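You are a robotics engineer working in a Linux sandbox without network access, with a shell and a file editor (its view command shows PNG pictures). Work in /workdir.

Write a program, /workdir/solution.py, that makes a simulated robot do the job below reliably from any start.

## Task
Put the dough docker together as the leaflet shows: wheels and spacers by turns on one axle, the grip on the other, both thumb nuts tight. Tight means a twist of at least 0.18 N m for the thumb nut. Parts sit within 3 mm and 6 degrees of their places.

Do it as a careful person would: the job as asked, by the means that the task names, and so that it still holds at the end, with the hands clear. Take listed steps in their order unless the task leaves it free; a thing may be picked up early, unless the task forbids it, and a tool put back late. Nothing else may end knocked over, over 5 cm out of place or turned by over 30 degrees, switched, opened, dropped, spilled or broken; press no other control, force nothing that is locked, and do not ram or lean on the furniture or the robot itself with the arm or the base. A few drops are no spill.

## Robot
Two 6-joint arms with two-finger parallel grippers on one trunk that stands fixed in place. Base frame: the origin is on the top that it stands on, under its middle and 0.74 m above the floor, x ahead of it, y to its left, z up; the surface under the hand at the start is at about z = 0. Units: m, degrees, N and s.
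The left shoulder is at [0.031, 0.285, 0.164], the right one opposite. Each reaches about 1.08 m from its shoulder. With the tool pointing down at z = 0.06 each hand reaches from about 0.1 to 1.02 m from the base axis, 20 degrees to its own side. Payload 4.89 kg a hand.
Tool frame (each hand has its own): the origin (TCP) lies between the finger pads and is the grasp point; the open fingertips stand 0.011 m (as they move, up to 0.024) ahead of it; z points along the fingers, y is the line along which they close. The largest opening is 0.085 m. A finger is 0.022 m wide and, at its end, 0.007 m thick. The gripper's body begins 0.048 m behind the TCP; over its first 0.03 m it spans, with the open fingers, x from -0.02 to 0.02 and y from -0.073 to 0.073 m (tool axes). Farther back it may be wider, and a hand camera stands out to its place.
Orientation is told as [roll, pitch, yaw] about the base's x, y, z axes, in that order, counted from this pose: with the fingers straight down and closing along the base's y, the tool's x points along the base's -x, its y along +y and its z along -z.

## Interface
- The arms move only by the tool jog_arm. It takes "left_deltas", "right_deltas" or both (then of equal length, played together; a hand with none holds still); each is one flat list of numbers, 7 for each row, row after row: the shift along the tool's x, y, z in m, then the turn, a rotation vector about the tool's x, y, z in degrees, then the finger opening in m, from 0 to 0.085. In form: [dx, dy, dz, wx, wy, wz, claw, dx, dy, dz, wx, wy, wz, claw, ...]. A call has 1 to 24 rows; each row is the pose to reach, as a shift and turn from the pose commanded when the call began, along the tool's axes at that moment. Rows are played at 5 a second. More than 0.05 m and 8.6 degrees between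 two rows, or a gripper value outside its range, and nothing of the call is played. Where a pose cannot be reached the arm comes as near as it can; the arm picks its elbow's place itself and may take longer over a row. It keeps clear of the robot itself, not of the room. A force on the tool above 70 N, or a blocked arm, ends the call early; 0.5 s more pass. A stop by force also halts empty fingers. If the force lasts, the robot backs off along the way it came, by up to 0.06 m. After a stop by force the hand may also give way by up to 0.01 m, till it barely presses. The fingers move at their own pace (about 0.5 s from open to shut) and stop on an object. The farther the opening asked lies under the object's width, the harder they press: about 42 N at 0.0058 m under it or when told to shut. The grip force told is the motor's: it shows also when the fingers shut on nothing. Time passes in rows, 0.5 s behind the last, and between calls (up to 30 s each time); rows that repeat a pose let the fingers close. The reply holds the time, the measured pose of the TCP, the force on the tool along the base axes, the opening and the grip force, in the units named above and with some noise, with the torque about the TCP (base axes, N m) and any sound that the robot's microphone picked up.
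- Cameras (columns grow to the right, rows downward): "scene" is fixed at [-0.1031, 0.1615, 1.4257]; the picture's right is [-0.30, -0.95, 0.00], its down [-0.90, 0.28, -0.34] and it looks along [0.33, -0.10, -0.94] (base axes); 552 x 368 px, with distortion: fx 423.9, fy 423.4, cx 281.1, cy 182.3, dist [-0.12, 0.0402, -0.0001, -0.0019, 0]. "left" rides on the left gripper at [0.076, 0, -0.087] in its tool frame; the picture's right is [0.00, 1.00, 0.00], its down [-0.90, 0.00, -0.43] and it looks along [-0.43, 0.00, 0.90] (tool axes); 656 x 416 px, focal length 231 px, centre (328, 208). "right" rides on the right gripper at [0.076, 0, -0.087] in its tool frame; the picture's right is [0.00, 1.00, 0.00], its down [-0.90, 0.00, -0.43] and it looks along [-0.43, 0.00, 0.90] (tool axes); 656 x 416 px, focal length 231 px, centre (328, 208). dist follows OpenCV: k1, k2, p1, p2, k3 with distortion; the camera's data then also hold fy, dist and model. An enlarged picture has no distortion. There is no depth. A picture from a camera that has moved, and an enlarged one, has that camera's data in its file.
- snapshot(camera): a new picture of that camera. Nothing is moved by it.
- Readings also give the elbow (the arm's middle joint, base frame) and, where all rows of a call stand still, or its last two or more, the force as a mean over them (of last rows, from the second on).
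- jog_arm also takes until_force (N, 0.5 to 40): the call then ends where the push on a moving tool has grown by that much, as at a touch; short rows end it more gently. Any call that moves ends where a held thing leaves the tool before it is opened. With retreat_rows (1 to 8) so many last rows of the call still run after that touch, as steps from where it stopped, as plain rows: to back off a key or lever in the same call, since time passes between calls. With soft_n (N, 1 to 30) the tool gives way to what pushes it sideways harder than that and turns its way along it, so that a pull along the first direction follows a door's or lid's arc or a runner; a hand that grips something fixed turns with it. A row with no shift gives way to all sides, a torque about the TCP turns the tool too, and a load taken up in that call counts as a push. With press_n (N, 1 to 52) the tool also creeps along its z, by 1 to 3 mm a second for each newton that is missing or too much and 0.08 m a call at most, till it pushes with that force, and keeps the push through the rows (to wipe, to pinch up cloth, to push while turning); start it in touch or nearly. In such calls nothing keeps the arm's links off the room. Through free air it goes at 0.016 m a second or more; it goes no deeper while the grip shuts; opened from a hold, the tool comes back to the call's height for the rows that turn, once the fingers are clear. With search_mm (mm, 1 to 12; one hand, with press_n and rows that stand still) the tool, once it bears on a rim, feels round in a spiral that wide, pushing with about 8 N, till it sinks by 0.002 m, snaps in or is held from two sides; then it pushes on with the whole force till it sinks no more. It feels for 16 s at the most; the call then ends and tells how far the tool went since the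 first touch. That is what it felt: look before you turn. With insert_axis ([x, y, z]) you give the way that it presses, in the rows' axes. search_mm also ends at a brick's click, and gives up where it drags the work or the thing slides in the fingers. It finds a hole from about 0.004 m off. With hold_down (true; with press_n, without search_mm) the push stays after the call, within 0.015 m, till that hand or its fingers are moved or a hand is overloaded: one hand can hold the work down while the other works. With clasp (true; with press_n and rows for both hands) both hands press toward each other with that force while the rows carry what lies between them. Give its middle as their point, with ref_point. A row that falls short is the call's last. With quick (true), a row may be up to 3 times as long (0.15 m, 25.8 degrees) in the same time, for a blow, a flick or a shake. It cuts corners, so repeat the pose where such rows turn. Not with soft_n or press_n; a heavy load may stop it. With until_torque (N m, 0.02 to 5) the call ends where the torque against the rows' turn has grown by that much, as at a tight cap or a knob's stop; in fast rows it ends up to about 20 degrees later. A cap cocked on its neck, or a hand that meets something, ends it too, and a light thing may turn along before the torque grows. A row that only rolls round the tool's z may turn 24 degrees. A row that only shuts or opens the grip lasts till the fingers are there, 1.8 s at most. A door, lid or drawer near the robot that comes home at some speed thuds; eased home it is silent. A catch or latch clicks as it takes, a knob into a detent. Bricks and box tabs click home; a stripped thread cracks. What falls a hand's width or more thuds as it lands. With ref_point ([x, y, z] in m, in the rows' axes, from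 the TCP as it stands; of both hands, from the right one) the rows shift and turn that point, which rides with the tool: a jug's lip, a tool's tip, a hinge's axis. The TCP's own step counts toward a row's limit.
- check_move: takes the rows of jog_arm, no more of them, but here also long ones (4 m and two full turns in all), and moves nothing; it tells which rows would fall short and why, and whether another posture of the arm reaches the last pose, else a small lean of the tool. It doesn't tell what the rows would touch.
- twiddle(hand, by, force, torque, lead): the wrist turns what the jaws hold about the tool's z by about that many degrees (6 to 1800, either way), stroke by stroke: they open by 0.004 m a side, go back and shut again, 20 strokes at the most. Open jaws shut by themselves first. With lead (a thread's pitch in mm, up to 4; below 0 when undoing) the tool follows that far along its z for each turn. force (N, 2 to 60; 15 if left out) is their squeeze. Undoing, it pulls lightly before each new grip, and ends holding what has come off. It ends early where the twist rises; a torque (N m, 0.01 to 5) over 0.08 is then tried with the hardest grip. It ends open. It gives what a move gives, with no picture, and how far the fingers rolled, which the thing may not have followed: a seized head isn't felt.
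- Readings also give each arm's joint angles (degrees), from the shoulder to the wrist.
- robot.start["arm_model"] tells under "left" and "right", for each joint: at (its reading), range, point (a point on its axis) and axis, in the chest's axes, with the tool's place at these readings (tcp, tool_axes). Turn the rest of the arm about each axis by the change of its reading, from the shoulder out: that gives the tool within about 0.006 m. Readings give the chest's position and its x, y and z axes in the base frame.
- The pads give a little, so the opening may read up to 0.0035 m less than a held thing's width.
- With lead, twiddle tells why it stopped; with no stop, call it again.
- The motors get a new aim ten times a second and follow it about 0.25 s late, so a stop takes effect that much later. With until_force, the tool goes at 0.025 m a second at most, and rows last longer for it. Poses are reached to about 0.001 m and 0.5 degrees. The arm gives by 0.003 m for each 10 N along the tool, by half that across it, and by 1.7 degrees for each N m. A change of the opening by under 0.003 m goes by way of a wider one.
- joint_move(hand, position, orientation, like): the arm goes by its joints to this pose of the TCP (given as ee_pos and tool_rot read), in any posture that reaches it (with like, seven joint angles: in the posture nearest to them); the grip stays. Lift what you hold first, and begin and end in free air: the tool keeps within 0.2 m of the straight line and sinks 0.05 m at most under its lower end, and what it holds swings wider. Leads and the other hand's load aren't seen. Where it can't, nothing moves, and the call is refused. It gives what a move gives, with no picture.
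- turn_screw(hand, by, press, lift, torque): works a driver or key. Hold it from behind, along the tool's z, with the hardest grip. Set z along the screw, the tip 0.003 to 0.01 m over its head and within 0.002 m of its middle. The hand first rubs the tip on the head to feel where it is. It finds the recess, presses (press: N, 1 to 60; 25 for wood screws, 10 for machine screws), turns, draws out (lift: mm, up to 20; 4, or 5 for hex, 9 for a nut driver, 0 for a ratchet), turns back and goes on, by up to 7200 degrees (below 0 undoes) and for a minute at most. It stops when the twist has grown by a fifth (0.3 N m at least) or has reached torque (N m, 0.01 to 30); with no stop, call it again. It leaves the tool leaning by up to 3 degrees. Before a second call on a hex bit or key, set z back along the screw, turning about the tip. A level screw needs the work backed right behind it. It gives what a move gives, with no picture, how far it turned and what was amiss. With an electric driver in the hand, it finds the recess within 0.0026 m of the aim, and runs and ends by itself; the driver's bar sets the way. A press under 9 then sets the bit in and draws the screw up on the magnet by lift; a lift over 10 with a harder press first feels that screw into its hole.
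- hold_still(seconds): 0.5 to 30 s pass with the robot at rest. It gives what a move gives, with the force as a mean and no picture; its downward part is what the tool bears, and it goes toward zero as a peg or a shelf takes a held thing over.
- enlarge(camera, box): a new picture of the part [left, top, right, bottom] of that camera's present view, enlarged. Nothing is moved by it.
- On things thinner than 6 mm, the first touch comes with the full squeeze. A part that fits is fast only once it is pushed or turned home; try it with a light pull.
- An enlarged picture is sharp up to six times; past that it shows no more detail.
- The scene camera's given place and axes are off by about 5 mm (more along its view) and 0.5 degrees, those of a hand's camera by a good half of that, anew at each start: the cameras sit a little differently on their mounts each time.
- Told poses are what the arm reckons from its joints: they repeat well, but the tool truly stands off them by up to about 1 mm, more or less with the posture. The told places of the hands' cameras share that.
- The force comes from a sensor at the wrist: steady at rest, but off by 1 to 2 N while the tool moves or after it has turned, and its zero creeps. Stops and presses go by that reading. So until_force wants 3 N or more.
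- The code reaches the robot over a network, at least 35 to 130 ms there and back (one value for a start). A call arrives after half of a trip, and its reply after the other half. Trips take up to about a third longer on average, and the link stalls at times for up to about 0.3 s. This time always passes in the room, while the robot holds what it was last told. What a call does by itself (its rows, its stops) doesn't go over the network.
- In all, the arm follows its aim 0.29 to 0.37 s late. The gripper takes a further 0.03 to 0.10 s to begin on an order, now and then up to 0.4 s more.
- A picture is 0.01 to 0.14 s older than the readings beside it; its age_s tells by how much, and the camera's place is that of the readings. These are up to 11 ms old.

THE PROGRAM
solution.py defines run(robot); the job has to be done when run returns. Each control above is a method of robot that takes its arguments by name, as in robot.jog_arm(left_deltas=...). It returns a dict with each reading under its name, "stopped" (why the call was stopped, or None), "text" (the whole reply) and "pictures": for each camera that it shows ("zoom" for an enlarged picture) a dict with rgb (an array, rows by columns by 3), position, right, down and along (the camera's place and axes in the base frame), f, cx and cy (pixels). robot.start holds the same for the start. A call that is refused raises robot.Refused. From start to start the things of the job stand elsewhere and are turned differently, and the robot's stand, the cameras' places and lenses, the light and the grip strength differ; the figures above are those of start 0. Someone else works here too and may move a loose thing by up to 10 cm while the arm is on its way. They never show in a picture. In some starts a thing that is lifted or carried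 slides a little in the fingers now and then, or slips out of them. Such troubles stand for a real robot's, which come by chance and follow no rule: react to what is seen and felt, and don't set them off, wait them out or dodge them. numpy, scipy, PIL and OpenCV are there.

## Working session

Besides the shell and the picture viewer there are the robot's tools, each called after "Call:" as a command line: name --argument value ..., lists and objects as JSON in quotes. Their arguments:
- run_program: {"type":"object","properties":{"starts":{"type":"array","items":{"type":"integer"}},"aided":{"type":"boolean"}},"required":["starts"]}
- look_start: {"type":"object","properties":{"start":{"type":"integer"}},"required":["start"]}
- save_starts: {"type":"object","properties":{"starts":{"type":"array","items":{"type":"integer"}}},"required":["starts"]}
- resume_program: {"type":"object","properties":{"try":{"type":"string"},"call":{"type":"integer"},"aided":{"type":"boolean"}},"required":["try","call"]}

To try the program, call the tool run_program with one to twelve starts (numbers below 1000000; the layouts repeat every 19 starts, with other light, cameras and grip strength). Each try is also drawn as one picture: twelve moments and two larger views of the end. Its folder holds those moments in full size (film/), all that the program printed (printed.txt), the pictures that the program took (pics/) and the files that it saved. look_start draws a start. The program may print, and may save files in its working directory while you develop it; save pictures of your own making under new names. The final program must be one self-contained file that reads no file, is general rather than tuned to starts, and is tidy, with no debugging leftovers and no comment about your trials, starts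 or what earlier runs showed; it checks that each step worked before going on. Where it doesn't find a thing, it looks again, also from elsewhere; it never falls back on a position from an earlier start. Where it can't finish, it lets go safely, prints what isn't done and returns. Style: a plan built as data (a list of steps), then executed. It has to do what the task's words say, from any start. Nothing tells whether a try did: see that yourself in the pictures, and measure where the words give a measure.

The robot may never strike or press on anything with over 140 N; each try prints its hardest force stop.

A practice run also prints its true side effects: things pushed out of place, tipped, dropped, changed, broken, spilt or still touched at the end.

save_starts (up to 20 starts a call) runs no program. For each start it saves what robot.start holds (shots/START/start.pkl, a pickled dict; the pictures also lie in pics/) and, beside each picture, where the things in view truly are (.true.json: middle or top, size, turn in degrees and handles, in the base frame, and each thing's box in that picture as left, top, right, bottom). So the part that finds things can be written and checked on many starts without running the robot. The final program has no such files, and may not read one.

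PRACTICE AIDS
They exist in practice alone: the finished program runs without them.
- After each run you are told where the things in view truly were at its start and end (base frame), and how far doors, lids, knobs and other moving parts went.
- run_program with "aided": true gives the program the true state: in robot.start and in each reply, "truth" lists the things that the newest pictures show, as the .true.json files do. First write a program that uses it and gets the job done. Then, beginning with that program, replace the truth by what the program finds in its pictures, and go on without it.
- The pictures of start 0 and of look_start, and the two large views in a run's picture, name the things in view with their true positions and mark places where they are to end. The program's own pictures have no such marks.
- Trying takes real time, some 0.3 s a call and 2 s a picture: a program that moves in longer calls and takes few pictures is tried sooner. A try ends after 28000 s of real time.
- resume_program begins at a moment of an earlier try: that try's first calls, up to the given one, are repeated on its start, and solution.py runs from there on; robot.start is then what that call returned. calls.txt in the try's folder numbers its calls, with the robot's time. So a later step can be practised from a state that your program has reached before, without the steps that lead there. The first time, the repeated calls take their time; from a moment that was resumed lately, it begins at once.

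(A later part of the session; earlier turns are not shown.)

Call:
run_program --starts '[190,192]'

```text
start 190: the program ran to its end; ended at 946 s after 627 calls; force stops 0; side effects: none; picture: runs/044_start190/film.png
truly, at the start (base frame, m): docker frame middle [0.251, 0.029, 0.063], turned -100.0 degrees; spiked wheel middle [0.293, 0.357, 0.02], turned 64.0 degrees; spacer middle [0.179, -0.15, 0.007], turned -137.0 degrees; spiked wheel middle [0.211, 0.171, 0.02], turned 73.0 degrees; spacer middle [0.3, -0.148, 0.019], turned 77.0 degrees; spiked wheel middle [0.39, 0.348, 0.02], turned -158.0 degrees; spacer middle [0.146, -0.092, 0.007], turned 116.0 degrees; spiked wheel middle [0.346, 0.178, 0.02], turned 5.0 degrees; wooden grip middle [0.326, -0.348, 0.014], turned -1.0 degrees; side plate middle [0.44, -0.165, 0.027], turned -90.0 degrees; thumb nut middle [0.382, -0.098, 0.02], turned -129.0 degrees; thumb nut middle [0.389, -0.145, 0.02], turned -78.0 degrees; rack foot middle [0.645, 0.45, 0.013], turned -90.0 degrees; dough docker leaflet middle [0.605, 0.03, 0.133], turned -90.0 degrees; drying board middle [0.355, -0.18, 0.019], turned -90.0 degrees; drying board middle [0.339, 0.254, 0.006], turned -95.0 degrees
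truly, at the end (base frame, m): docker frame middle [0.244, 0.03, 0.063], turned -105.0 degrees; spiked wheel middle [0.257, 0.076, 0.013], turned 45.0 degrees; spacer middle [0.257, 0.076, 0.085], turned 177.0 degrees; spiked wheel middle [0.257, 0.076, 0.1], turned 50.0 degrees; spiked wheel middle [0.257, 0.076, 0.042], turned -162.0 degrees; spiked wheel middle [0.257, 0.076, 0.071], turned -25.0 degrees; wooden grip middle [0.232, -0.017, 0.057], turned 38.0 degrees; side plate middle [0.244, 0.03, 0.111], turned -105.0 degrees; thumb nut middle [0.232, -0.017, 0.122], turned -169.0 degrees; thumb nut middle [0.257, 0.076, 0.122], turned -123.0 degrees; drying board middle [0.339, 0.254, 0.006], turned -95.0 degrees; drying board middle [0.355, -0.18, 0.019], turned -90.0 degrees; rack foot middle [0.645, 0.45, 0.013], turned -90.0 degrees
done, slide on: wheel, wheel axle, 5 mm up
done, slide on: spacer, wheel axle, 21 mm up
done, slide on: wheel, wheel axle, 34 mm up
slide on: spacer, wheel axle, 50 mm up: the spacer has been moved
done, slide on: spacer, wheel axle, 50 mm up
done, slide on: wheel, wheel axle, 63 mm up
done, slide on: spacer, wheel axle, 79 mm up
done, slide on: wheel, wheel axle, 92 mm up
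done, slide on: grip, grip axle, 5 mm up
done, slide on: side plate, axles, 109 mm up
done, screw on: nut, wheel axle, 114 mm up
done, screw on: nut, grip axle, 114 mm up

start 192: the program ran to its end; ended at 917 s after 604 calls; force stops 0; side effects: none; picture: runs/044_start192/film.png
truly, at the start (base frame, m): docker frame middle [0.095, 0.123, 0.063], turned -94.0 degrees; spiked wheel middle [0.168, 0.346, 0.015], turned 127.0 degrees; spacer middle [0.279, 0.111, 0.007], turned 73.0 degrees; spiked wheel middle [0.23, 0.242, 0.02], turned -79.0 degrees; spacer middle [0.255, -0.173, 0.019], turned -20.0 degrees; spiked wheel middle [0.348, 0.421, 0.008], turned -135.0 degrees; spacer middle [0.242, -0.239, 0.019], turned -1.0 degrees; spiked wheel middle [0.326, 0.219, 0.02], turned -9.0 degrees; wooden grip middle [0.393, -0.236, 0.064], turned 135.0 degrees; side plate middle [0.394, -0.134, 0.027], turned -91.0 degrees; thumb nut middle [0.355, 0.005, 0.008], turned 9.0 degrees; thumb nut middle [0.304, -0.156, 0.02], turned 94.0 degrees; dough docker leaflet middle [0.557, 0.106, 0.133], turned -92.0 degrees; rack foot middle [0.595, 0.5, 0.013], turned -90.0 degrees; drying board middle [0.309, -0.147, 0.019], turned -91.0 degrees; drying board middle [0.305, 0.29, 0.006], turned -90.0 degrees
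truly, at the end (base frame, m): docker frame middle [0.094, 0.124, 0.063], turned -98.0 degrees; spiked wheel middle [0.1, 0.171, 0.1], turned 144.0 degrees; spiked wheel middle [0.101, 0.171, 0.071], turned -81.0 degrees; spiked wheel middle [0.1, 0.171, 0.042], turned -171.0 degrees; spiked wheel middle [0.1, 0.171, 0.013], turned -98.0 degrees; wooden grip middle [0.088, 0.077, 0.057], turned 108.0 degrees; side plate middle [0.094, 0.124, 0.112], turned -98.0 degrees; thumb nut middle [0.101, 0.171, 0.122], turned 11.0 degrees; thumb nut middle [0.088, 0.076, 0.122], turned 8.0 degrees; drying board middle [0.305, 0.29, 0.006], turned -90.0 degrees; rack foot middle [0.595, 0.5, 0.013], turned -90.0 degrees; drying board middle [0.309, -0.147, 0.019], turned -91.0 degrees
slide on: wheel, wheel axle, 5 mm up: the wheel has been moved
done, slide on: wheel, wheel axle, 5 mm up
done, slide on: spacer, wheel axle, 21 mm up
done, slide on: wheel, wheel axle, 34 mm up
done, slide on: spacer, wheel axle, 50 mm up
done, slide on: wheel, wheel axle, 63 mm up
done, slide on: spacer, wheel axle, 79 mm up
done, slide on: wheel, wheel axle, 92 mm up
done, slide on: grip, grip axle, 5 mm up
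done, slide on: side plate, axles, 109 mm up
done, screw on: nut, wheel axle, 114 mm up
done, screw on: nut, grip axle, 114 mm up
```

```bash
cd /workdir && cmp solution.py tmp/solution_043.py && wc -l solution.py && ls
```

```text
2169 solution.py
base.py
cal0.py
cal1.py
chk.py
dv.py
e1.py
ed.py
ends.py
exp1.py
exp2.py
exp3.py
exp4.py
exp5.py
exp_head.py
lg.py
mk.sh
mont.py
pics
rect.py
runs
shots
show.py
solution.py
src
src_019
src_024
src_031
src_038
src_041
start0
t1.py
t10.py
t11.py
t12.py
t13.py
t14.py
t15.py
t16.py
t17.py
t18.py
t19.py
t2.py
t20.py
t21.py
t22.py
t23.py
t24.py
t25.py
t26.py
t3.py
t30.py
t31.py
t32.py
t33.py
t34.py
t35.py
t36.py
t37.py
t38.py
t39.py
t4.py
t40.py
t41.py
t42.py
t43.py
t44.py
t45.py
t46.py
t47.py
t48.py
t49.py
t5.py
t50.py
t6.py
t6b.py
t7.py
t8.py
t9.py
t_kin.py
t_post.py
tab.py
tmp
```

Call:
run_program --starts '[193,194,195,196,197,198,199,200,201,202]' --aided false

```text
start 193: the program ran to its end; ended at 776 s after 510 calls; force stops 0; side effects: none; picture: runs/045_start193/film.png
truly, at the start (base frame, m): docker frame middle [0.249, -0.041, 0.063], turned 8.0 degrees; spiked wheel middle [0.279, 0.14, 0.02], turned -69.0 degrees; spacer middle [0.237, -0.15, 0.019], turned 87.0 degrees; spiked wheel middle [0.309, 0.04, 0.008], turned -17.0 degrees; spacer middle [0.276, -0.21, 0.019], turned 159.0 degrees; spiked wheel middle [0.391, 0.2, 0.02], turned 131.0 degrees; spacer middle [0.259, -0.322, 0.019], turned -139.0 degrees; spiked wheel middle [0.432, 0.074, 0.008], turned -61.0 degrees; wooden grip middle [0.44, -0.308, 0.064], turned 124.0 degrees; side plate middle [0.42, -0.209, 0.027], turned -88.0 degrees; thumb nut middle [0.352, -0.129, 0.02], turned -130.0 degrees; thumb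 nut middle [0.337, -0.209, 0.02], turned -50.0 degrees; dough docker leaflet middle [0.608, -0.019, 0.133], turned -89.0 degrees; drying board middle [0.356, 0.203, 0.006], turned -89.0 degrees
truly, at the end (base frame, m): docker frame middle [0.248, -0.037, 0.063], turned 5.0 degrees; spiked wheel middle [0.199, -0.041, 0.013], turned -116.0 degrees; spiked wheel middle [0.2, -0.041, 0.071], turned 21.0 degrees; spiked wheel middle [0.2, -0.041, 0.042], turned -177.0 degrees; spiked wheel middle [0.2, -0.041, 0.1], turned -54.0 degrees; wooden grip middle [0.295, -0.033, 0.057], turned 106.0 degrees; side plate middle [0.248, -0.037, 0.112], turned 4.0 degrees; thumb nut middle [0.295, -0.033, 0.122], turned -9.0 degrees; thumb nut middle [0.2, -0.041, 0.122], turned 8.0 degrees; drying board middle [0.336, -0.226, 0.019], turned -88.0 degrees; drying board middle [0.356, 0.203, 0.006], turned -89.0 degrees; rack foot middle [0.645, 0.4, 0.013], turned -90.0 degrees
done, slide on: wheel, wheel axle, 5 mm up
done, slide on: spacer, wheel axle, 21 mm up
done, slide on: wheel, wheel axle, 34 mm up
done, slide on: spacer, wheel axle, 50 mm up
done, slide on: wheel, wheel axle, 63 mm up
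done, slide on: spacer, wheel axle, 79 mm up
done, slide on: wheel, wheel axle, 92 mm up
done, slide on: grip, grip axle, 5 mm up
done, slide on: side plate, axles, 109 mm up
done, screw on: nut, wheel axle, 114 mm up
done, screw on: nut, grip axle, 114 mm up

start 194: the program ran to its end; ended at 847 s after 522 calls; force stops 0; side effects: none; picture: runs/045_start194/film.png
truly, at the start (base frame, m): docker frame middle [0.445, 0.037, 0.063], turned 95.0 degrees; spiked wheel middle [0.206, 0.348, 0.016], turned 10.0 degrees; spacer middle [0.348, -0.02, 0.007], turned -19.0 degrees; spiked wheel middle [0.271, 0.261, 0.02], turned -120.0 degrees; spiked wheel middle [0.335, 0.384, 0.011], turned 80.0 degrees; spacer middle [0.278, -0.246, 0.019], turned 9.0 degrees; spiked wheel middle [0.399, 0.235, 0.02], turned 135.0 degrees; wooden grip middle [0.357, -0.223, 0.064], turned -89.0 degrees; side plate middle [0.441, -0.152, 0.027], turned -89.0 degrees; thumb nut middle [0.297, -0.09, 0.02], turned -6.0 degrees; thumb nut middle [0.35, -0.127, 0.02], turned -114.0 degrees; dough docker leaflet middle [0.607, 0.023, 0.133], turned -88.0 degrees; drying board middle [0.356, -0.168, 0.019], turned -89.0 degrees; drying board middle [0.345, 0.261, 0.006], turned -88.0 degrees; rack foot middle [0.645, 0.45, 0.013], turned -90.0 degrees
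truly, at the end (base frame, m): docker frame middle [0.442, 0.04, 0.063], turned 92.0 degrees; spiked wheel middle [0.443, -0.008, 0.1], turned -85.0 degrees; spacer middle [0.443, -0.008, 0.027], turned 11.0 degrees; spiked wheel middle [0.444, -0.008, 0.042], turned -130.0 degrees; spacer middle [0.443, -0.008, 0.085], turned -145.0 degrees; spiked wheel middle [0.443, -0.008, 0.071], turned 36.0 degrees; spacer middle [0.444, -0.008, 0.056], turned 14.0 degrees; spiked wheel middle [0.443, -0.008, 0.013], turned 107.0 degrees; wooden grip middle [0.44, 0.089, 0.057], turned -116.0 degrees; side plate middle [0.442, 0.041, 0.112], turned 92.0 degrees; thumb nut middle [0.443, -0.008, 0.122], turned 42.0 degrees; thumb nut middle [0.44, 0.088, 0.122], turned -95.0 degrees; drying board middle [0.345, 0.261, 0.006], turned -88.0 degrees; rack foot middle [0.645, 0.45, 0.013], turned -90.0 degrees; drying board middle [0.356, -0.168, 0.019], turned -89.0 degrees
done, slide on: wheel, wheel axle, 5 mm up
done, slide on: spacer, wheel axle, 21 mm up
done, slide on: wheel, wheel axle, 34 mm up
done, slide on: spacer, wheel axle, 50 mm up
done, slide on: wheel, wheel axle, 63 mm up
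done, slide on: spacer, wheel axle, 79 mm up
done, slide on: wheel, wheel axle, 92 mm up
done, slide on: grip, grip axle, 5 mm up
done, slide on: side plate, axles, 109 mm up
done, screw on: nut, wheel axle, 114 mm up
done, screw on: nut, grip axle, 114 mm up

start 195: the program ran to its end; ended at 1011 s after 654 calls; force stops 0; side effects: none; picture: runs/045_start195/film.png
truly, at the start (base frame, m): docker frame middle [0.315, 0.04, 0.063], turned -66.0 degrees; spiked wheel middle [0.096, 0.259, 0.008], turned 12.0 degrees; spacer middle [0.165, 0.023, 0.007], turned 85.0 degrees; spiked wheel middle [0.18, 0.192, 0.02], turned -79.0 degrees; spacer middle [0.128, -0.091, 0.018], turned -3.0 degrees; spiked wheel middle [0.276, 0.327, 0.02], turned 62.0 degrees; spacer middle [0.093, -0.226, 0.007], turned -162.0 degrees; spiked wheel middle [0.321, 0.204, 0.02], turned -72.0 degrees; wooden grip middle [0.199, -0.255, 0.064], turned -11.0 degrees; side plate middle [0.333, -0.176, 0.027], turned -92.0 degrees; thumb nut middle [0.214, -0.057, 0.008], turned 26.0 degrees; thumb nut middle [0.202, -0.187, 0.02], turned -77.0 degrees; dough docker leaflet middle [0.497, 0.021, 0.133], turned -90.0 degrees; drying board middle [0.255, 0.24, 0.006], turned -90.0 degrees; rack foot middle [0.545, 0.45, 0.013], turned -90.0 degrees; drying board middle [0.248, -0.188, 0.019], turned -92.0 degrees
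truly, at the end (base frame, m): docker frame middle [0.321, 0.042, 0.063], turned -65.0 degrees; spiked wheel middle [0.301, 0.085, 0.1], turned 14.0 degrees; spiked wheel middle [0.301, 0.085, 0.042], turned -152.0 degrees; spiked wheel middle [0.301, 0.085, 0.071], turned 74.0 degrees; spacer middle [0.301, 0.085, 0.085], turned -88.0 degrees; spiked wheel middle [0.301, 0.085, 0.013], turned -94.0 degrees; wooden grip middle [0.342, -0.002, 0.057], turned 52.0 degrees; side plate middle [0.321, 0.042, 0.112], turned -65.0 degrees; thumb nut middle [0.301, 0.085, 0.122], turned 93.0 degrees; thumb nut middle [0.342, -0.002, 0.122], turned 3.0 degrees; rack foot middle [0.545, 0.45, 0.013], turned -90.0 degrees; drying board middle [0.255, 0.24, 0.006], turned -90.0 degrees; drying board middle [0.248, -0.188, 0.019], turned -92.0 degrees
done, slide on: wheel, wheel axle, 5 mm up
done, slide on: spacer, wheel axle, 21 mm up
done, slide on: wheel, wheel axle, 34 mm up
done, slide on: spacer, wheel axle, 50 mm up
done, slide on: wheel, wheel axle, 63 mm up
slide on: spacer, wheel axle, 79 mm up: the spacer is not on its seat
done, slide on: spacer, wheel axle, 79 mm up
slide on: wheel, wheel axle, 92 mm up: the left hand did not arrive: stopped in row 6 (left hand): the held thing left the tool; the commanded pose is now the measured one
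done, slide on: wheel, wheel axle, 92 mm up
slide on: grip, grip axle, 5 mm up: the right hand did not arrive: stopped in row 9 (right hand): the held thing left the tool; the commanded pose is now the measured one
done, slide on: grip, grip axle, 5 mm up
done, slide on: side plate, axles, 109 mm up
done, screw on: nut, wheel axle, 114 mm up
done, screw on: nut, grip axle, 114 mm up

start 196: the program ran to its end; ended at 986 s after 676 calls; force stops 0; side effects: none; picture: runs/045_start196/film.png
truly, at the start (base frame, m): docker frame middle [0.421, 0.036, 0.063], turned -143.0 degrees; spiked wheel middle [0.289, 0.368, 0.015], turned 59.0 degrees; spacer middle [0.132, -0.083, 0.007], turned -118.0 degrees; spiked wheel middle [0.234, 0.216, 0.02], turned 157.0 degrees; spacer middle [0.17, -0.03, 0.007], turned -1.0 degrees; spiked wheel middle [0.412, 0.331, 0.02], turned -167.0 degrees; spacer middle [0.208, -0.261, 0.01], turned 91.0 degrees; spiked wheel middle [0.411, 0.155, 0.02], turned 100.0 degrees; wooden grip middle [0.311, -0.248, 0.064], turned 162.0 degrees; side plate middle [0.44, -0.165, 0.027], turned -90.0 degrees; thumb nut middle [0.332, -0.056, 0.008], turned -81.0 degrees; thumb nut middle [0.325, -0.137, 0.02], turned -147.0 degrees; dough docker leaflet middle [0.605, 0.03, 0.133], turned -90.0 degrees; drying board middle [0.355, -0.18, 0.019], turned -90.0 degrees; drying board middle [0.343, 0.252, 0.006], turned -93.0 degrees
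truly, at the end (base frame, m): docker frame middle [0.415, 0.036, 0.063], turned -144.0 degrees; spiked wheel middle [0.453, 0.064, 0.1], turned 98.0 degrees; spiked wheel middle [0.453, 0.064, 0.042], turned -128.0 degrees; spacer middle [0.453, 0.064, 0.027], turned 98.0 degrees; spiked wheel middle [0.454, 0.064, 0.071], turned 143.0 degrees; spiked wheel middle [0.453, 0.064, 0.013], turned 21.0 degrees; wooden grip middle [0.375, 0.008, 0.057], turned 144.0 degrees; side plate middle [0.414, 0.036, 0.112], turned -145.0 degrees; thumb nut middle [0.376, 0.008, 0.122], turned -53.0 degrees; thumb nut middle [0.454, 0.064, 0.122], turned -49.0 degrees; drying board middle [0.343, 0.252, 0.006], turned -93.0 degrees; rack foot middle [0.645, 0.45, 0.013], turned -90.0 degrees; drying board middle [0.355, -0.18, 0.019], turned -90.0 degrees
done, slide on: wheel, wheel axle, 5 mm up
done, slide on: spacer, wheel axle, 21 mm up
slide on: wheel, wheel axle, 34 mm up: the wheel has been moved
done, slide on: wheel, wheel axle, 34 mm up
done, slide on: spacer, wheel axle, 50 mm up
done, slide on: wheel, wheel axle, 63 mm up
done, slide on: spacer, wheel axle, 79 mm up
done, slide on: wheel, wheel axle, 92 mm up
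done, slide on: grip, grip axle, 5 mm up
done, slide on: side plate, axles, 109 mm up
done, screw on: nut, wheel axle, 114 mm up
done, screw on: nut, grip axle, 114 mm up

start 197: the program ran to its end; ended at 887 s after 580 calls; force stops 0; side effects: none; picture: runs/045_start197/film.png
truly, at the start (base frame, m): docker frame middle [0.198, 0.032, 0.063], turned 59.0 degrees; spiked wheel middle [0.207, 0.247, 0.02], turned -120.0 degrees; spacer middle [0.07, -0.03, 0.007], turned -22.0 degrees; spiked wheel middle [0.158, 0.159, 0.016], turned -99.0 degrees; spacer middle [0.07, -0.186, 0.007], turned -123.0 degrees; spiked wheel middle [0.384, 0.281, 0.02], turned -151.0 degrees; spacer middle [0.133, -0.212, 0.007], turned -128.0 degrees; spiked wheel middle [0.337, 0.163, 0.02], turned -110.0 degrees; wooden grip middle [0.334, -0.372, 0.014], turned -171.0 degrees; side plate middle [0.382, -0.179, 0.027], turned -87.0 degrees; thumb nut middle [0.261, -0.138, 0.02], turned -73.0 degrees; thumb nut middle [0.251, -0.195, 0.02], turned 41.0 degrees; dough docker leaflet middle [0.555, 0.03, 0.133], turned -90.0 degrees; drying board middle [0.302, 0.243, 0.006], turned -97.0 degrees; rack foot middle [0.595, 0.45, 0.013], turned -90.0 degrees; drying board middle [0.298, -0.198, 0.019], turned -87.0 degrees
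truly, at the end (base frame, m): docker frame middle [0.198, 0.03, 0.063], turned 56.0 degrees; spiked wheel middle [0.172, -0.01, 0.071], turned -107.0 degrees; spiked wheel middle [0.171, -0.01, 0.1], turned -135.0 degrees; spiked wheel middle [0.171, -0.01, 0.042], turned -154.0 degrees; spiked wheel middle [0.171, -0.009, 0.013], turned -155.0 degrees; wooden grip middle [0.224, 0.07, 0.057], turned -129.0 degrees; side plate middle [0.198, 0.03, 0.112], turned 56.0 degrees; thumb nut middle [0.171, -0.01, 0.122], turned 4.0 degrees; thumb nut middle [0.225, 0.07, 0.122], turned 64.0 degrees; drying board middle [0.302, 0.243, 0.006], turned -97.0 degrees; rack foot middle [0.595, 0.45, 0.013], turned -90.0 degrees; drying board middle [0.298, -0.198, 0.019], turned -87.0 degrees
done, slide on: wheel, wheel axle, 5 mm up
done, slide on: spacer, wheel axle, 21 mm up
done, slide on: wheel, wheel axle, 34 mm up
done, slide on: spacer, wheel axle, 50 mm up
done, slide on: wheel, wheel axle, 63 mm up
done, slide on: spacer, wheel axle, 79 mm up
done, slide on: wheel, wheel axle, 92 mm up
done, slide on: grip, grip axle, 5 mm up
slide on: side plate, axles, 109 mm up: the right hand did not arrive: stopped in row 6 (right hand): the held thing left the tool; the commanded pose is now the measured one
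done, slide on: side plate, axles, 109 mm up
done, screw on: nut, wheel axle, 114 mm up
done, screw on: nut, grip axle, 114 mm up

start 198: the program ran to its end; ended at 817 s after 532 calls; force stops 0; side effects: none; picture: runs/045_start198/film.png
truly, at the start (base frame, m): docker frame middle [0.308, -0.039, 0.063], turned 0.0 degrees; spiked wheel middle [0.305, 0.337, 0.008], turned 85.0 degrees; spacer middle [0.269, -0.094, 0.01], turned -12.0 degrees; spiked wheel middle [0.182, 0.199, 0.008], turned -79.0 degrees; spacer middle [0.122, -0.12, 0.007], turned 122.0 degrees; spiked wheel middle [0.332, 0.206, 0.02], turned -88.0 degrees; spiked wheel middle [0.339, 0.107, 0.02], turned 4.0 degrees; wooden grip middle [0.36, -0.272, 0.064], turned -91.0 degrees; side plate middle [0.446, -0.204, 0.027], turned -91.0 degrees; thumb nut middle [0.358, -0.122, 0.02], turned -133.0 degrees; thumb nut middle [0.333, -0.173, 0.02], turned -109.0 degrees; dough docker leaflet middle [0.606, -0.016, 0.133], turned -90.0 degrees; drying board middle [0.361, 0.179, 0.006], turned -88.0 degrees; drying board middle [0.361, -0.217, 0.019], turned -91.0 degrees
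truly, at the end (base frame, m): docker frame middle [0.312, -0.04, 0.063], turned -1.0 degrees; spiked wheel middle [0.264, -0.039, 0.013], turned 117.0 degrees; spacer middle [0.264, -0.039, 0.085], turned 73.0 degrees; spiked wheel middle [0.264, -0.04, 0.1], turned -91.0 degrees; spacer middle [0.264, -0.039, 0.027], turned 80.0 degrees; spiked wheel middle [0.264, -0.039, 0.071], turned -166.0 degrees; spacer middle [0.264, -0.039, 0.056], turned -109.0 degrees; spiked wheel middle [0.264, -0.04, 0.042], turned -45.0 degrees; wooden grip middle [0.36, -0.04, 0.057], turned -29.0 degrees; side plate middle [0.313, -0.04, 0.112], turned 0.0 degrees; thumb nut middle [0.264, -0.039, 0.122], turned -142.0 degrees; thumb nut middle [0.36, -0.04, 0.122], turned -11.0 degrees; drying board middle [0.361, -0.217, 0.019], turned -91.0 degrees; drying board middle [0.361, 0.179, 0.006], turned -88.0 degrees; rack foot middle [0.645, 0.4, 0.013], turned -90.0 degrees
done, slide on: wheel, wheel axle, 5 mm up
done, slide on: spacer, wheel axle, 21 mm up
done, slide on: wheel, wheel axle, 34 mm up
done, slide on: spacer, wheel axle, 50 mm up
done, slide on: wheel, wheel axle, 63 mm up
done, slide on: spacer, wheel axle, 79 mm up
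done, slide on: wheel, wheel axle, 92 mm up
done, slide on: grip, grip axle, 5 mm up
done, slide on: side plate, axles, 109 mm up
done, screw on: nut, wheel axle, 114 mm up
done, screw on: nut, grip axle, 114 mm up

start 199: the program ran to its end; ended at 753 s after 501 calls; force stops 0; side effects: none; picture: runs/045_start199/film.png
truly, at the start (base frame, m): docker frame middle [0.158, 0.06, 0.063], turned -14.0 degrees; spiked wheel middle [0.278, 0.422, 0.01], turned 171.0 degrees; spacer middle [0.313, 0.083, 0.007], turned 124.0 degrees; spiked wheel middle [0.271, 0.21, 0.02], turned 79.0 degrees; spacer middle [0.309, 0.026, 0.007], turned 147.0 degrees; spiked wheel middle [0.358, 0.39, 0.016], turned -24.0 degrees; spacer middle [0.246, -0.166, 0.019], turned -166.0 degrees; spiked wheel middle [0.379, 0.228, 0.02], turned -70.0 degrees; wooden grip middle [0.33, -0.18, 0.064], turned 39.0 degrees; side plate middle [0.434, -0.11, 0.027], turned -86.0 degrees; thumb nut middle [0.355, -0.062, 0.02], turned -172.0 degrees; thumb nut middle [0.335, -0.125, 0.02], turned -86.0 degrees; dough docker leaflet middle [0.606, 0.084, 0.133], turned -88.0 degrees; drying board middle [0.35, -0.131, 0.019], turned -86.0 degrees; rack foot middle [0.645, 0.5, 0.013], turned -90.0 degrees; drying board middle [0.342, 0.283, 0.006], turned -100.0 degrees
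truly, at the end (base frame, m): docker frame middle [0.159, 0.06, 0.063], turned -14.0 degrees; spiked wheel middle [0.113, 0.072, 0.071], turned 150.0 degrees; spacer middle [0.113, 0.072, 0.085], turned 94.0 degrees; spiked wheel middle [0.113, 0.072, 0.013], turned 90.0 degrees; spacer middle [0.113, 0.072, 0.027], turned 148.0 degrees; spiked wheel middle [0.113, 0.071, 0.1], turned -45.0 degrees; spacer middle [0.113, 0.072, 0.056], turned -120.0 degrees; spiked wheel middle [0.113, 0.072, 0.042], turned -90.0 degrees; wooden grip middle [0.206, 0.048, 0.057], turned 89.0 degrees; side plate middle [0.159, 0.06, 0.112], turned -15.0 degrees; thumb nut middle [0.206, 0.048, 0.122], turned -50.0 degrees; thumb nut middle [0.113, 0.072, 0.122], turned -123.0 degrees; drying board middle [0.342, 0.283, 0.006], turned -100.0 degrees; rack foot middle [0.645, 0.5, 0.013], turned -90.0 degrees; drying board middle [0.35, -0.131, 0.019], turned -86.0 degrees
done, slide on: wheel, wheel axle, 5 mm up
done, slide on: spacer, wheel axle, 21 mm up
done, slide on: wheel, wheel axle, 34 mm up
done, slide on: spacer, wheel axle, 50 mm up
done, slide on: wheel, wheel axle, 63 mm up
done, slide on: spacer, wheel axle, 79 mm up
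done, slide on: wheel, wheel axle, 92 mm up
done, slide on: grip, grip axle, 5 mm up
done, slide on: side plate, axles, 109 mm up
done, screw on: nut, wheel axle, 114 mm up
done, screw on: nut, grip axle, 114 mm up

start 200: the program ran to its end; ended at 838 s after 545 calls; force stops 0; side effects: none; picture: runs/045_start200/film.png
truly, at the start (base frame, m): docker frame middle [0.194, 0.116, 0.063], turned -95.0 degrees; spiked wheel middle [0.236, 0.4, 0.02], turned -33.0 degrees; spacer middle [0.084, 0.067, 0.007], turned 114.0 degrees; spiked wheel middle [0.319, 0.232, 0.016], turned -64.0 degrees; spacer middle [0.302, -0.125, 0.019], turned -119.0 degrees; spiked wheel middle [0.395, 0.401, 0.02], turned 17.0 degrees; spacer middle [0.283, -0.166, 0.019], turned 16.0 degrees; spiked wheel middle [0.447, 0.274, 0.02], turned -119.0 degrees; wooden grip middle [0.357, -0.172, 0.064], turned -127.0 degrees; side plate middle [0.432, -0.076, 0.027], turned -90.0 degrees; thumb nut middle [0.332, -0.026, 0.02], turned -90.0 degrees; thumb nut middle [0.332, -0.084, 0.02], turned -90.0 degrees; dough docker leaflet middle [0.605, 0.13, 0.133], turned -90.0 degrees; drying board middle [0.355, 0.34, 0.006], turned -90.0 degrees; drying board middle [0.346, -0.091, 0.019], turned -90.0 degrees; rack foot middle [0.645, 0.55, 0.013], turned -90.0 degrees
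truly, at the end (base frame, m): docker frame middle [0.197, 0.115, 0.063], turned -98.0 degrees; spiked wheel middle [0.203, 0.162, 0.1], turned -68.0 degrees; spiked wheel middle [0.203, 0.162, 0.071], turned -24.0 degrees; spiked wheel middle [0.203, 0.162, 0.042], turned -23.0 degrees; spiked wheel middle [0.203, 0.162, 0.013], turned -141.0 degrees; wooden grip middle [0.19, 0.068, 0.057], turned -86.0 degrees; side plate middle [0.197, 0.115, 0.112], turned -98.0 degrees; thumb nut middle [0.203, 0.162, 0.122], turned -151.0 degrees; thumb nut middle [0.19, 0.067, 0.122], turned -108.0 degrees; drying board middle [0.355, 0.34, 0.006], turned -90.0 degrees; rack foot middle [0.645, 0.55, 0.013], turned -90.0 degrees
done, slide on: wheel, wheel axle, 5 mm up
done, slide on: spacer, wheel axle, 21 mm up
done, slide on: wheel, wheel axle, 34 mm up
done, slide on: spacer, wheel axle, 50 mm up
done, slide on: wheel, wheel axle, 63 mm up
done, slide on: spacer, wheel axle, 79 mm up
done, slide on: wheel, wheel axle, 92 mm up
done, slide on: grip, grip axle, 5 mm up
done, slide on: side plate, axles, 109 mm up
done, screw on: nut, wheel axle, 114 mm up
done, screw on: nut, grip axle, 114 mm up

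start 201: the program ran to its end; ended at 774 s after 528 calls; force stops 0; side effects: none; picture: runs/045_start201/film.png
truly, at the start (base frame, m): docker frame middle [0.265, 0.037, 0.063], turned 171.0 degrees; spiked wheel middle [0.215, 0.34, 0.011], turned -157.0 degrees; spacer middle [0.224, -0.108, 0.012], turned 24.0 degrees; spiked wheel middle [0.191, 0.208, 0.008], turned 176.0 degrees; spacer middle [0.184, -0.035, 0.007], turned 90.0 degrees; spiked wheel middle [0.359, 0.379, 0.008], turned 16.0 degrees; spacer middle [0.193, -0.258, 0.007], turned -83.0 degrees; spiked wheel middle [0.386, 0.289, 0.02], turned -147.0 degrees; wooden grip middle [0.317, -0.218, 0.064], turned 59.0 degrees; side plate middle [0.445, -0.147, 0.027], turned -87.0 degrees; thumb nut middle [0.302, -0.049, 0.008], turned -123.0 degrees; thumb nut middle [0.366, -0.151, 0.02], turned 33.0 degrees; dough docker leaflet middle [0.605, 0.027, 0.133], turned -89.0 degrees; drying board middle [0.363, 0.249, 0.006], turned -91.0 degrees; drying board middle [0.361, -0.166, 0.019], turned -87.0 degrees; rack foot middle [0.645, 0.45, 0.013], turned -90.0 degrees
truly, at the end (base frame, m): docker frame middle [0.262, 0.041, 0.063], turned 168.0 degrees; spiked wheel middle [0.309, 0.031, 0.1], turned -72.0 degrees; spiked wheel middle [0.309, 0.03, 0.071], turned -103.0 degrees; spiked wheel middle [0.309, 0.03, 0.042], turned 19.0 degrees; spiked wheel middle [0.309, 0.03, 0.013], turned -88.0 degrees; wooden grip middle [0.215, 0.051, 0.057], turned 61.0 degrees; side plate middle [0.262, 0.041, 0.112], turned 168.0 degrees; thumb nut middle [0.309, 0.03, 0.122], turned -100.0 degrees; thumb nut middle [0.215, 0.051, 0.122], turned 33.0 degrees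; drying board middle [0.363, 0.249, 0.006], turned -91.0 degrees; rack foot middle [0.645, 0.45, 0.013], turned -90.0 degrees; drying board middle [0.361, -0.166, 0.019], turned -87.0 degrees
done, slide on: wheel, wheel axle, 5 mm up
done, slide on: spacer, wheel axle, 21 mm up
done, slide on: wheel, wheel axle, 34 mm up
done, slide on: spacer, wheel axle, 50 mm up
done, slide on: wheel, wheel axle, 63 mm up
done, slide on: spacer, wheel axle, 79 mm up
done, slide on: wheel, wheel axle, 92 mm up
done, slide on: grip, grip axle, 5 mm up
done, slide on: side plate, axles, 109 mm up
done, screw on: nut, wheel axle, 114 mm up
done, screw on: nut, grip axle, 114 mm up

start 202: the program ran to its end; ended at 869 s after 594 calls; force stops 0; side effects: none; picture: runs/045_start202/film.png
truly, at the start (base frame, m): docker frame middle [0.256, -0.031, 0.063], turned 93.0 degrees; spiked wheel middle [0.268, 0.284, 0.02], turned 144.0 degrees; spacer middle [0.202, -0.181, 0.007], turned -135.0 degrees; spiked wheel middle [0.254, 0.1, 0.02], turned 136.0 degrees; spacer middle [0.233, -0.235, 0.019], turned 50.0 degrees; spiked wheel middle [0.427, 0.265, 0.02], turned 45.0 degrees; spiked wheel middle [0.438, 0.098, 0.02], turned -128.0 degrees; wooden grip middle [0.3, -0.292, 0.064], turned 180.0 degrees; side plate middle [0.44, -0.215, 0.027], turned -90.0 degrees; thumb nut middle [0.401, -0.109, 0.008], turned -123.0 degrees; thumb nut middle [0.317, -0.229, 0.02], turned -149.0 degrees; dough docker leaflet middle [0.605, -0.02, 0.133], turned -90.0 degrees; drying board middle [0.355, -0.23, 0.019], turned -90.0 degrees; drying board middle [0.353, 0.193, 0.006], turned -88.0 degrees; rack foot middle [0.645, 0.4, 0.013], turned -90.0 degrees
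truly, at the end (base frame, m): docker frame middle [0.254, -0.028, 0.063], turned 88.0 degrees; spiked wheel middle [0.252, -0.077, 0.1], turned 167.0 degrees; spiked wheel middle [0.252, -0.076, 0.013], turned 149.0 degrees; spacer middle [0.253, -0.076, 0.056], turned 81.0 degrees; spiked wheel middle [0.252, -0.076, 0.071], turned 106.0 degrees; spacer middle [0.253, -0.076, 0.027], turned -77.0 degrees; spiked wheel middle [0.253, -0.076, 0.042], turned -119.0 degrees; wooden grip middle [0.255, 0.02, 0.057], turned 174.0 degrees; side plate middle [0.254, -0.028, 0.112], turned 88.0 degrees; thumb nut middle [0.252, -0.076, 0.122], turned -61.0 degrees; thumb nut middle [0.256, 0.02, 0.122], turned 147.0 degrees; drying board middle [0.355, -0.23, 0.019], turned -90.0 degrees; drying board middle [0.353, 0.193, 0.006], turned -88.0 degrees; rack foot middle [0.645, 0.4, 0.013], turned -90.0 degrees
done, slide on: wheel, wheel axle, 5 mm up
done, slide on: spacer, wheel axle, 21 mm up
done, slide on: wheel, wheel axle, 34 mm up
done, slide on: spacer, wheel axle, 50 mm up
slide on: wheel, wheel axle, 63 mm up: the wheel has been moved
done, slide on: wheel, wheel axle, 63 mm up
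done, slide on: spacer, wheel axle, 79 mm up
done, slide on: wheel, wheel axle, 92 mm up
done, slide on: grip, grip axle, 5 mm up
done, slide on: side plate, axles, 109 mm up
done, screw on: nut, wheel axle, 114 mm up
done, screw on: nut, grip axle, 114 mm up
```

```bash
cd /workdir && cat ends.py && python3 ends.py 045 && cp tmp/ends.png tmp/ends_045.png && python3 ends.py 044 && cp tmp/ends.png tmp/ends_044.png && ls runs/045_start195 runs/045_start195/film && cmp solution.py tmp/solution_043.py && echo same
```

```text
import sys,glob,cv2,numpy as np
ims=[]
for run in sorted(glob.glob(f'runs/{sys.argv[1]}_start*')):
    f=sorted(glob.glob(run+'/pics/*_zoom.png'),key=lambda f:int(f.split('/')[-1].split('_')[0]))[-1]
    a=cv2.resize(cv2.imread(f),(380,241),interpolation=cv2.INTER_AREA)
    s=cv2.imread(sorted(glob.glob(run+'/film/*.png'))[-1]); s=cv2.resize(s,(362,241),interpolation=cv2.INTER_AREA)
    im=np.hstack([s,a]); cv2.putText(im,run[5:],(3,14),0,.5,(0,255,255)); ims.append(im)
while len(ims)%2: ims.append(ims[0]*0)
cv2.imwrite('tmp/ends.png',np.vstack([np.hstack(ims[k:k+2]) for k in range(0,len(ims),2)]))
runs/045_start195:
calls.txt
film
film.png
pics
printed.txt
solution.py

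runs/045_start195/film:
00_0s.png
01_66s.png
02_94s.png
03_139s.png
04_175s.png
05_244s.png
06_303s.png
07_435s.png
08_546s.png
09_754s.png
10_886s.png
11_1011s.png
same
```

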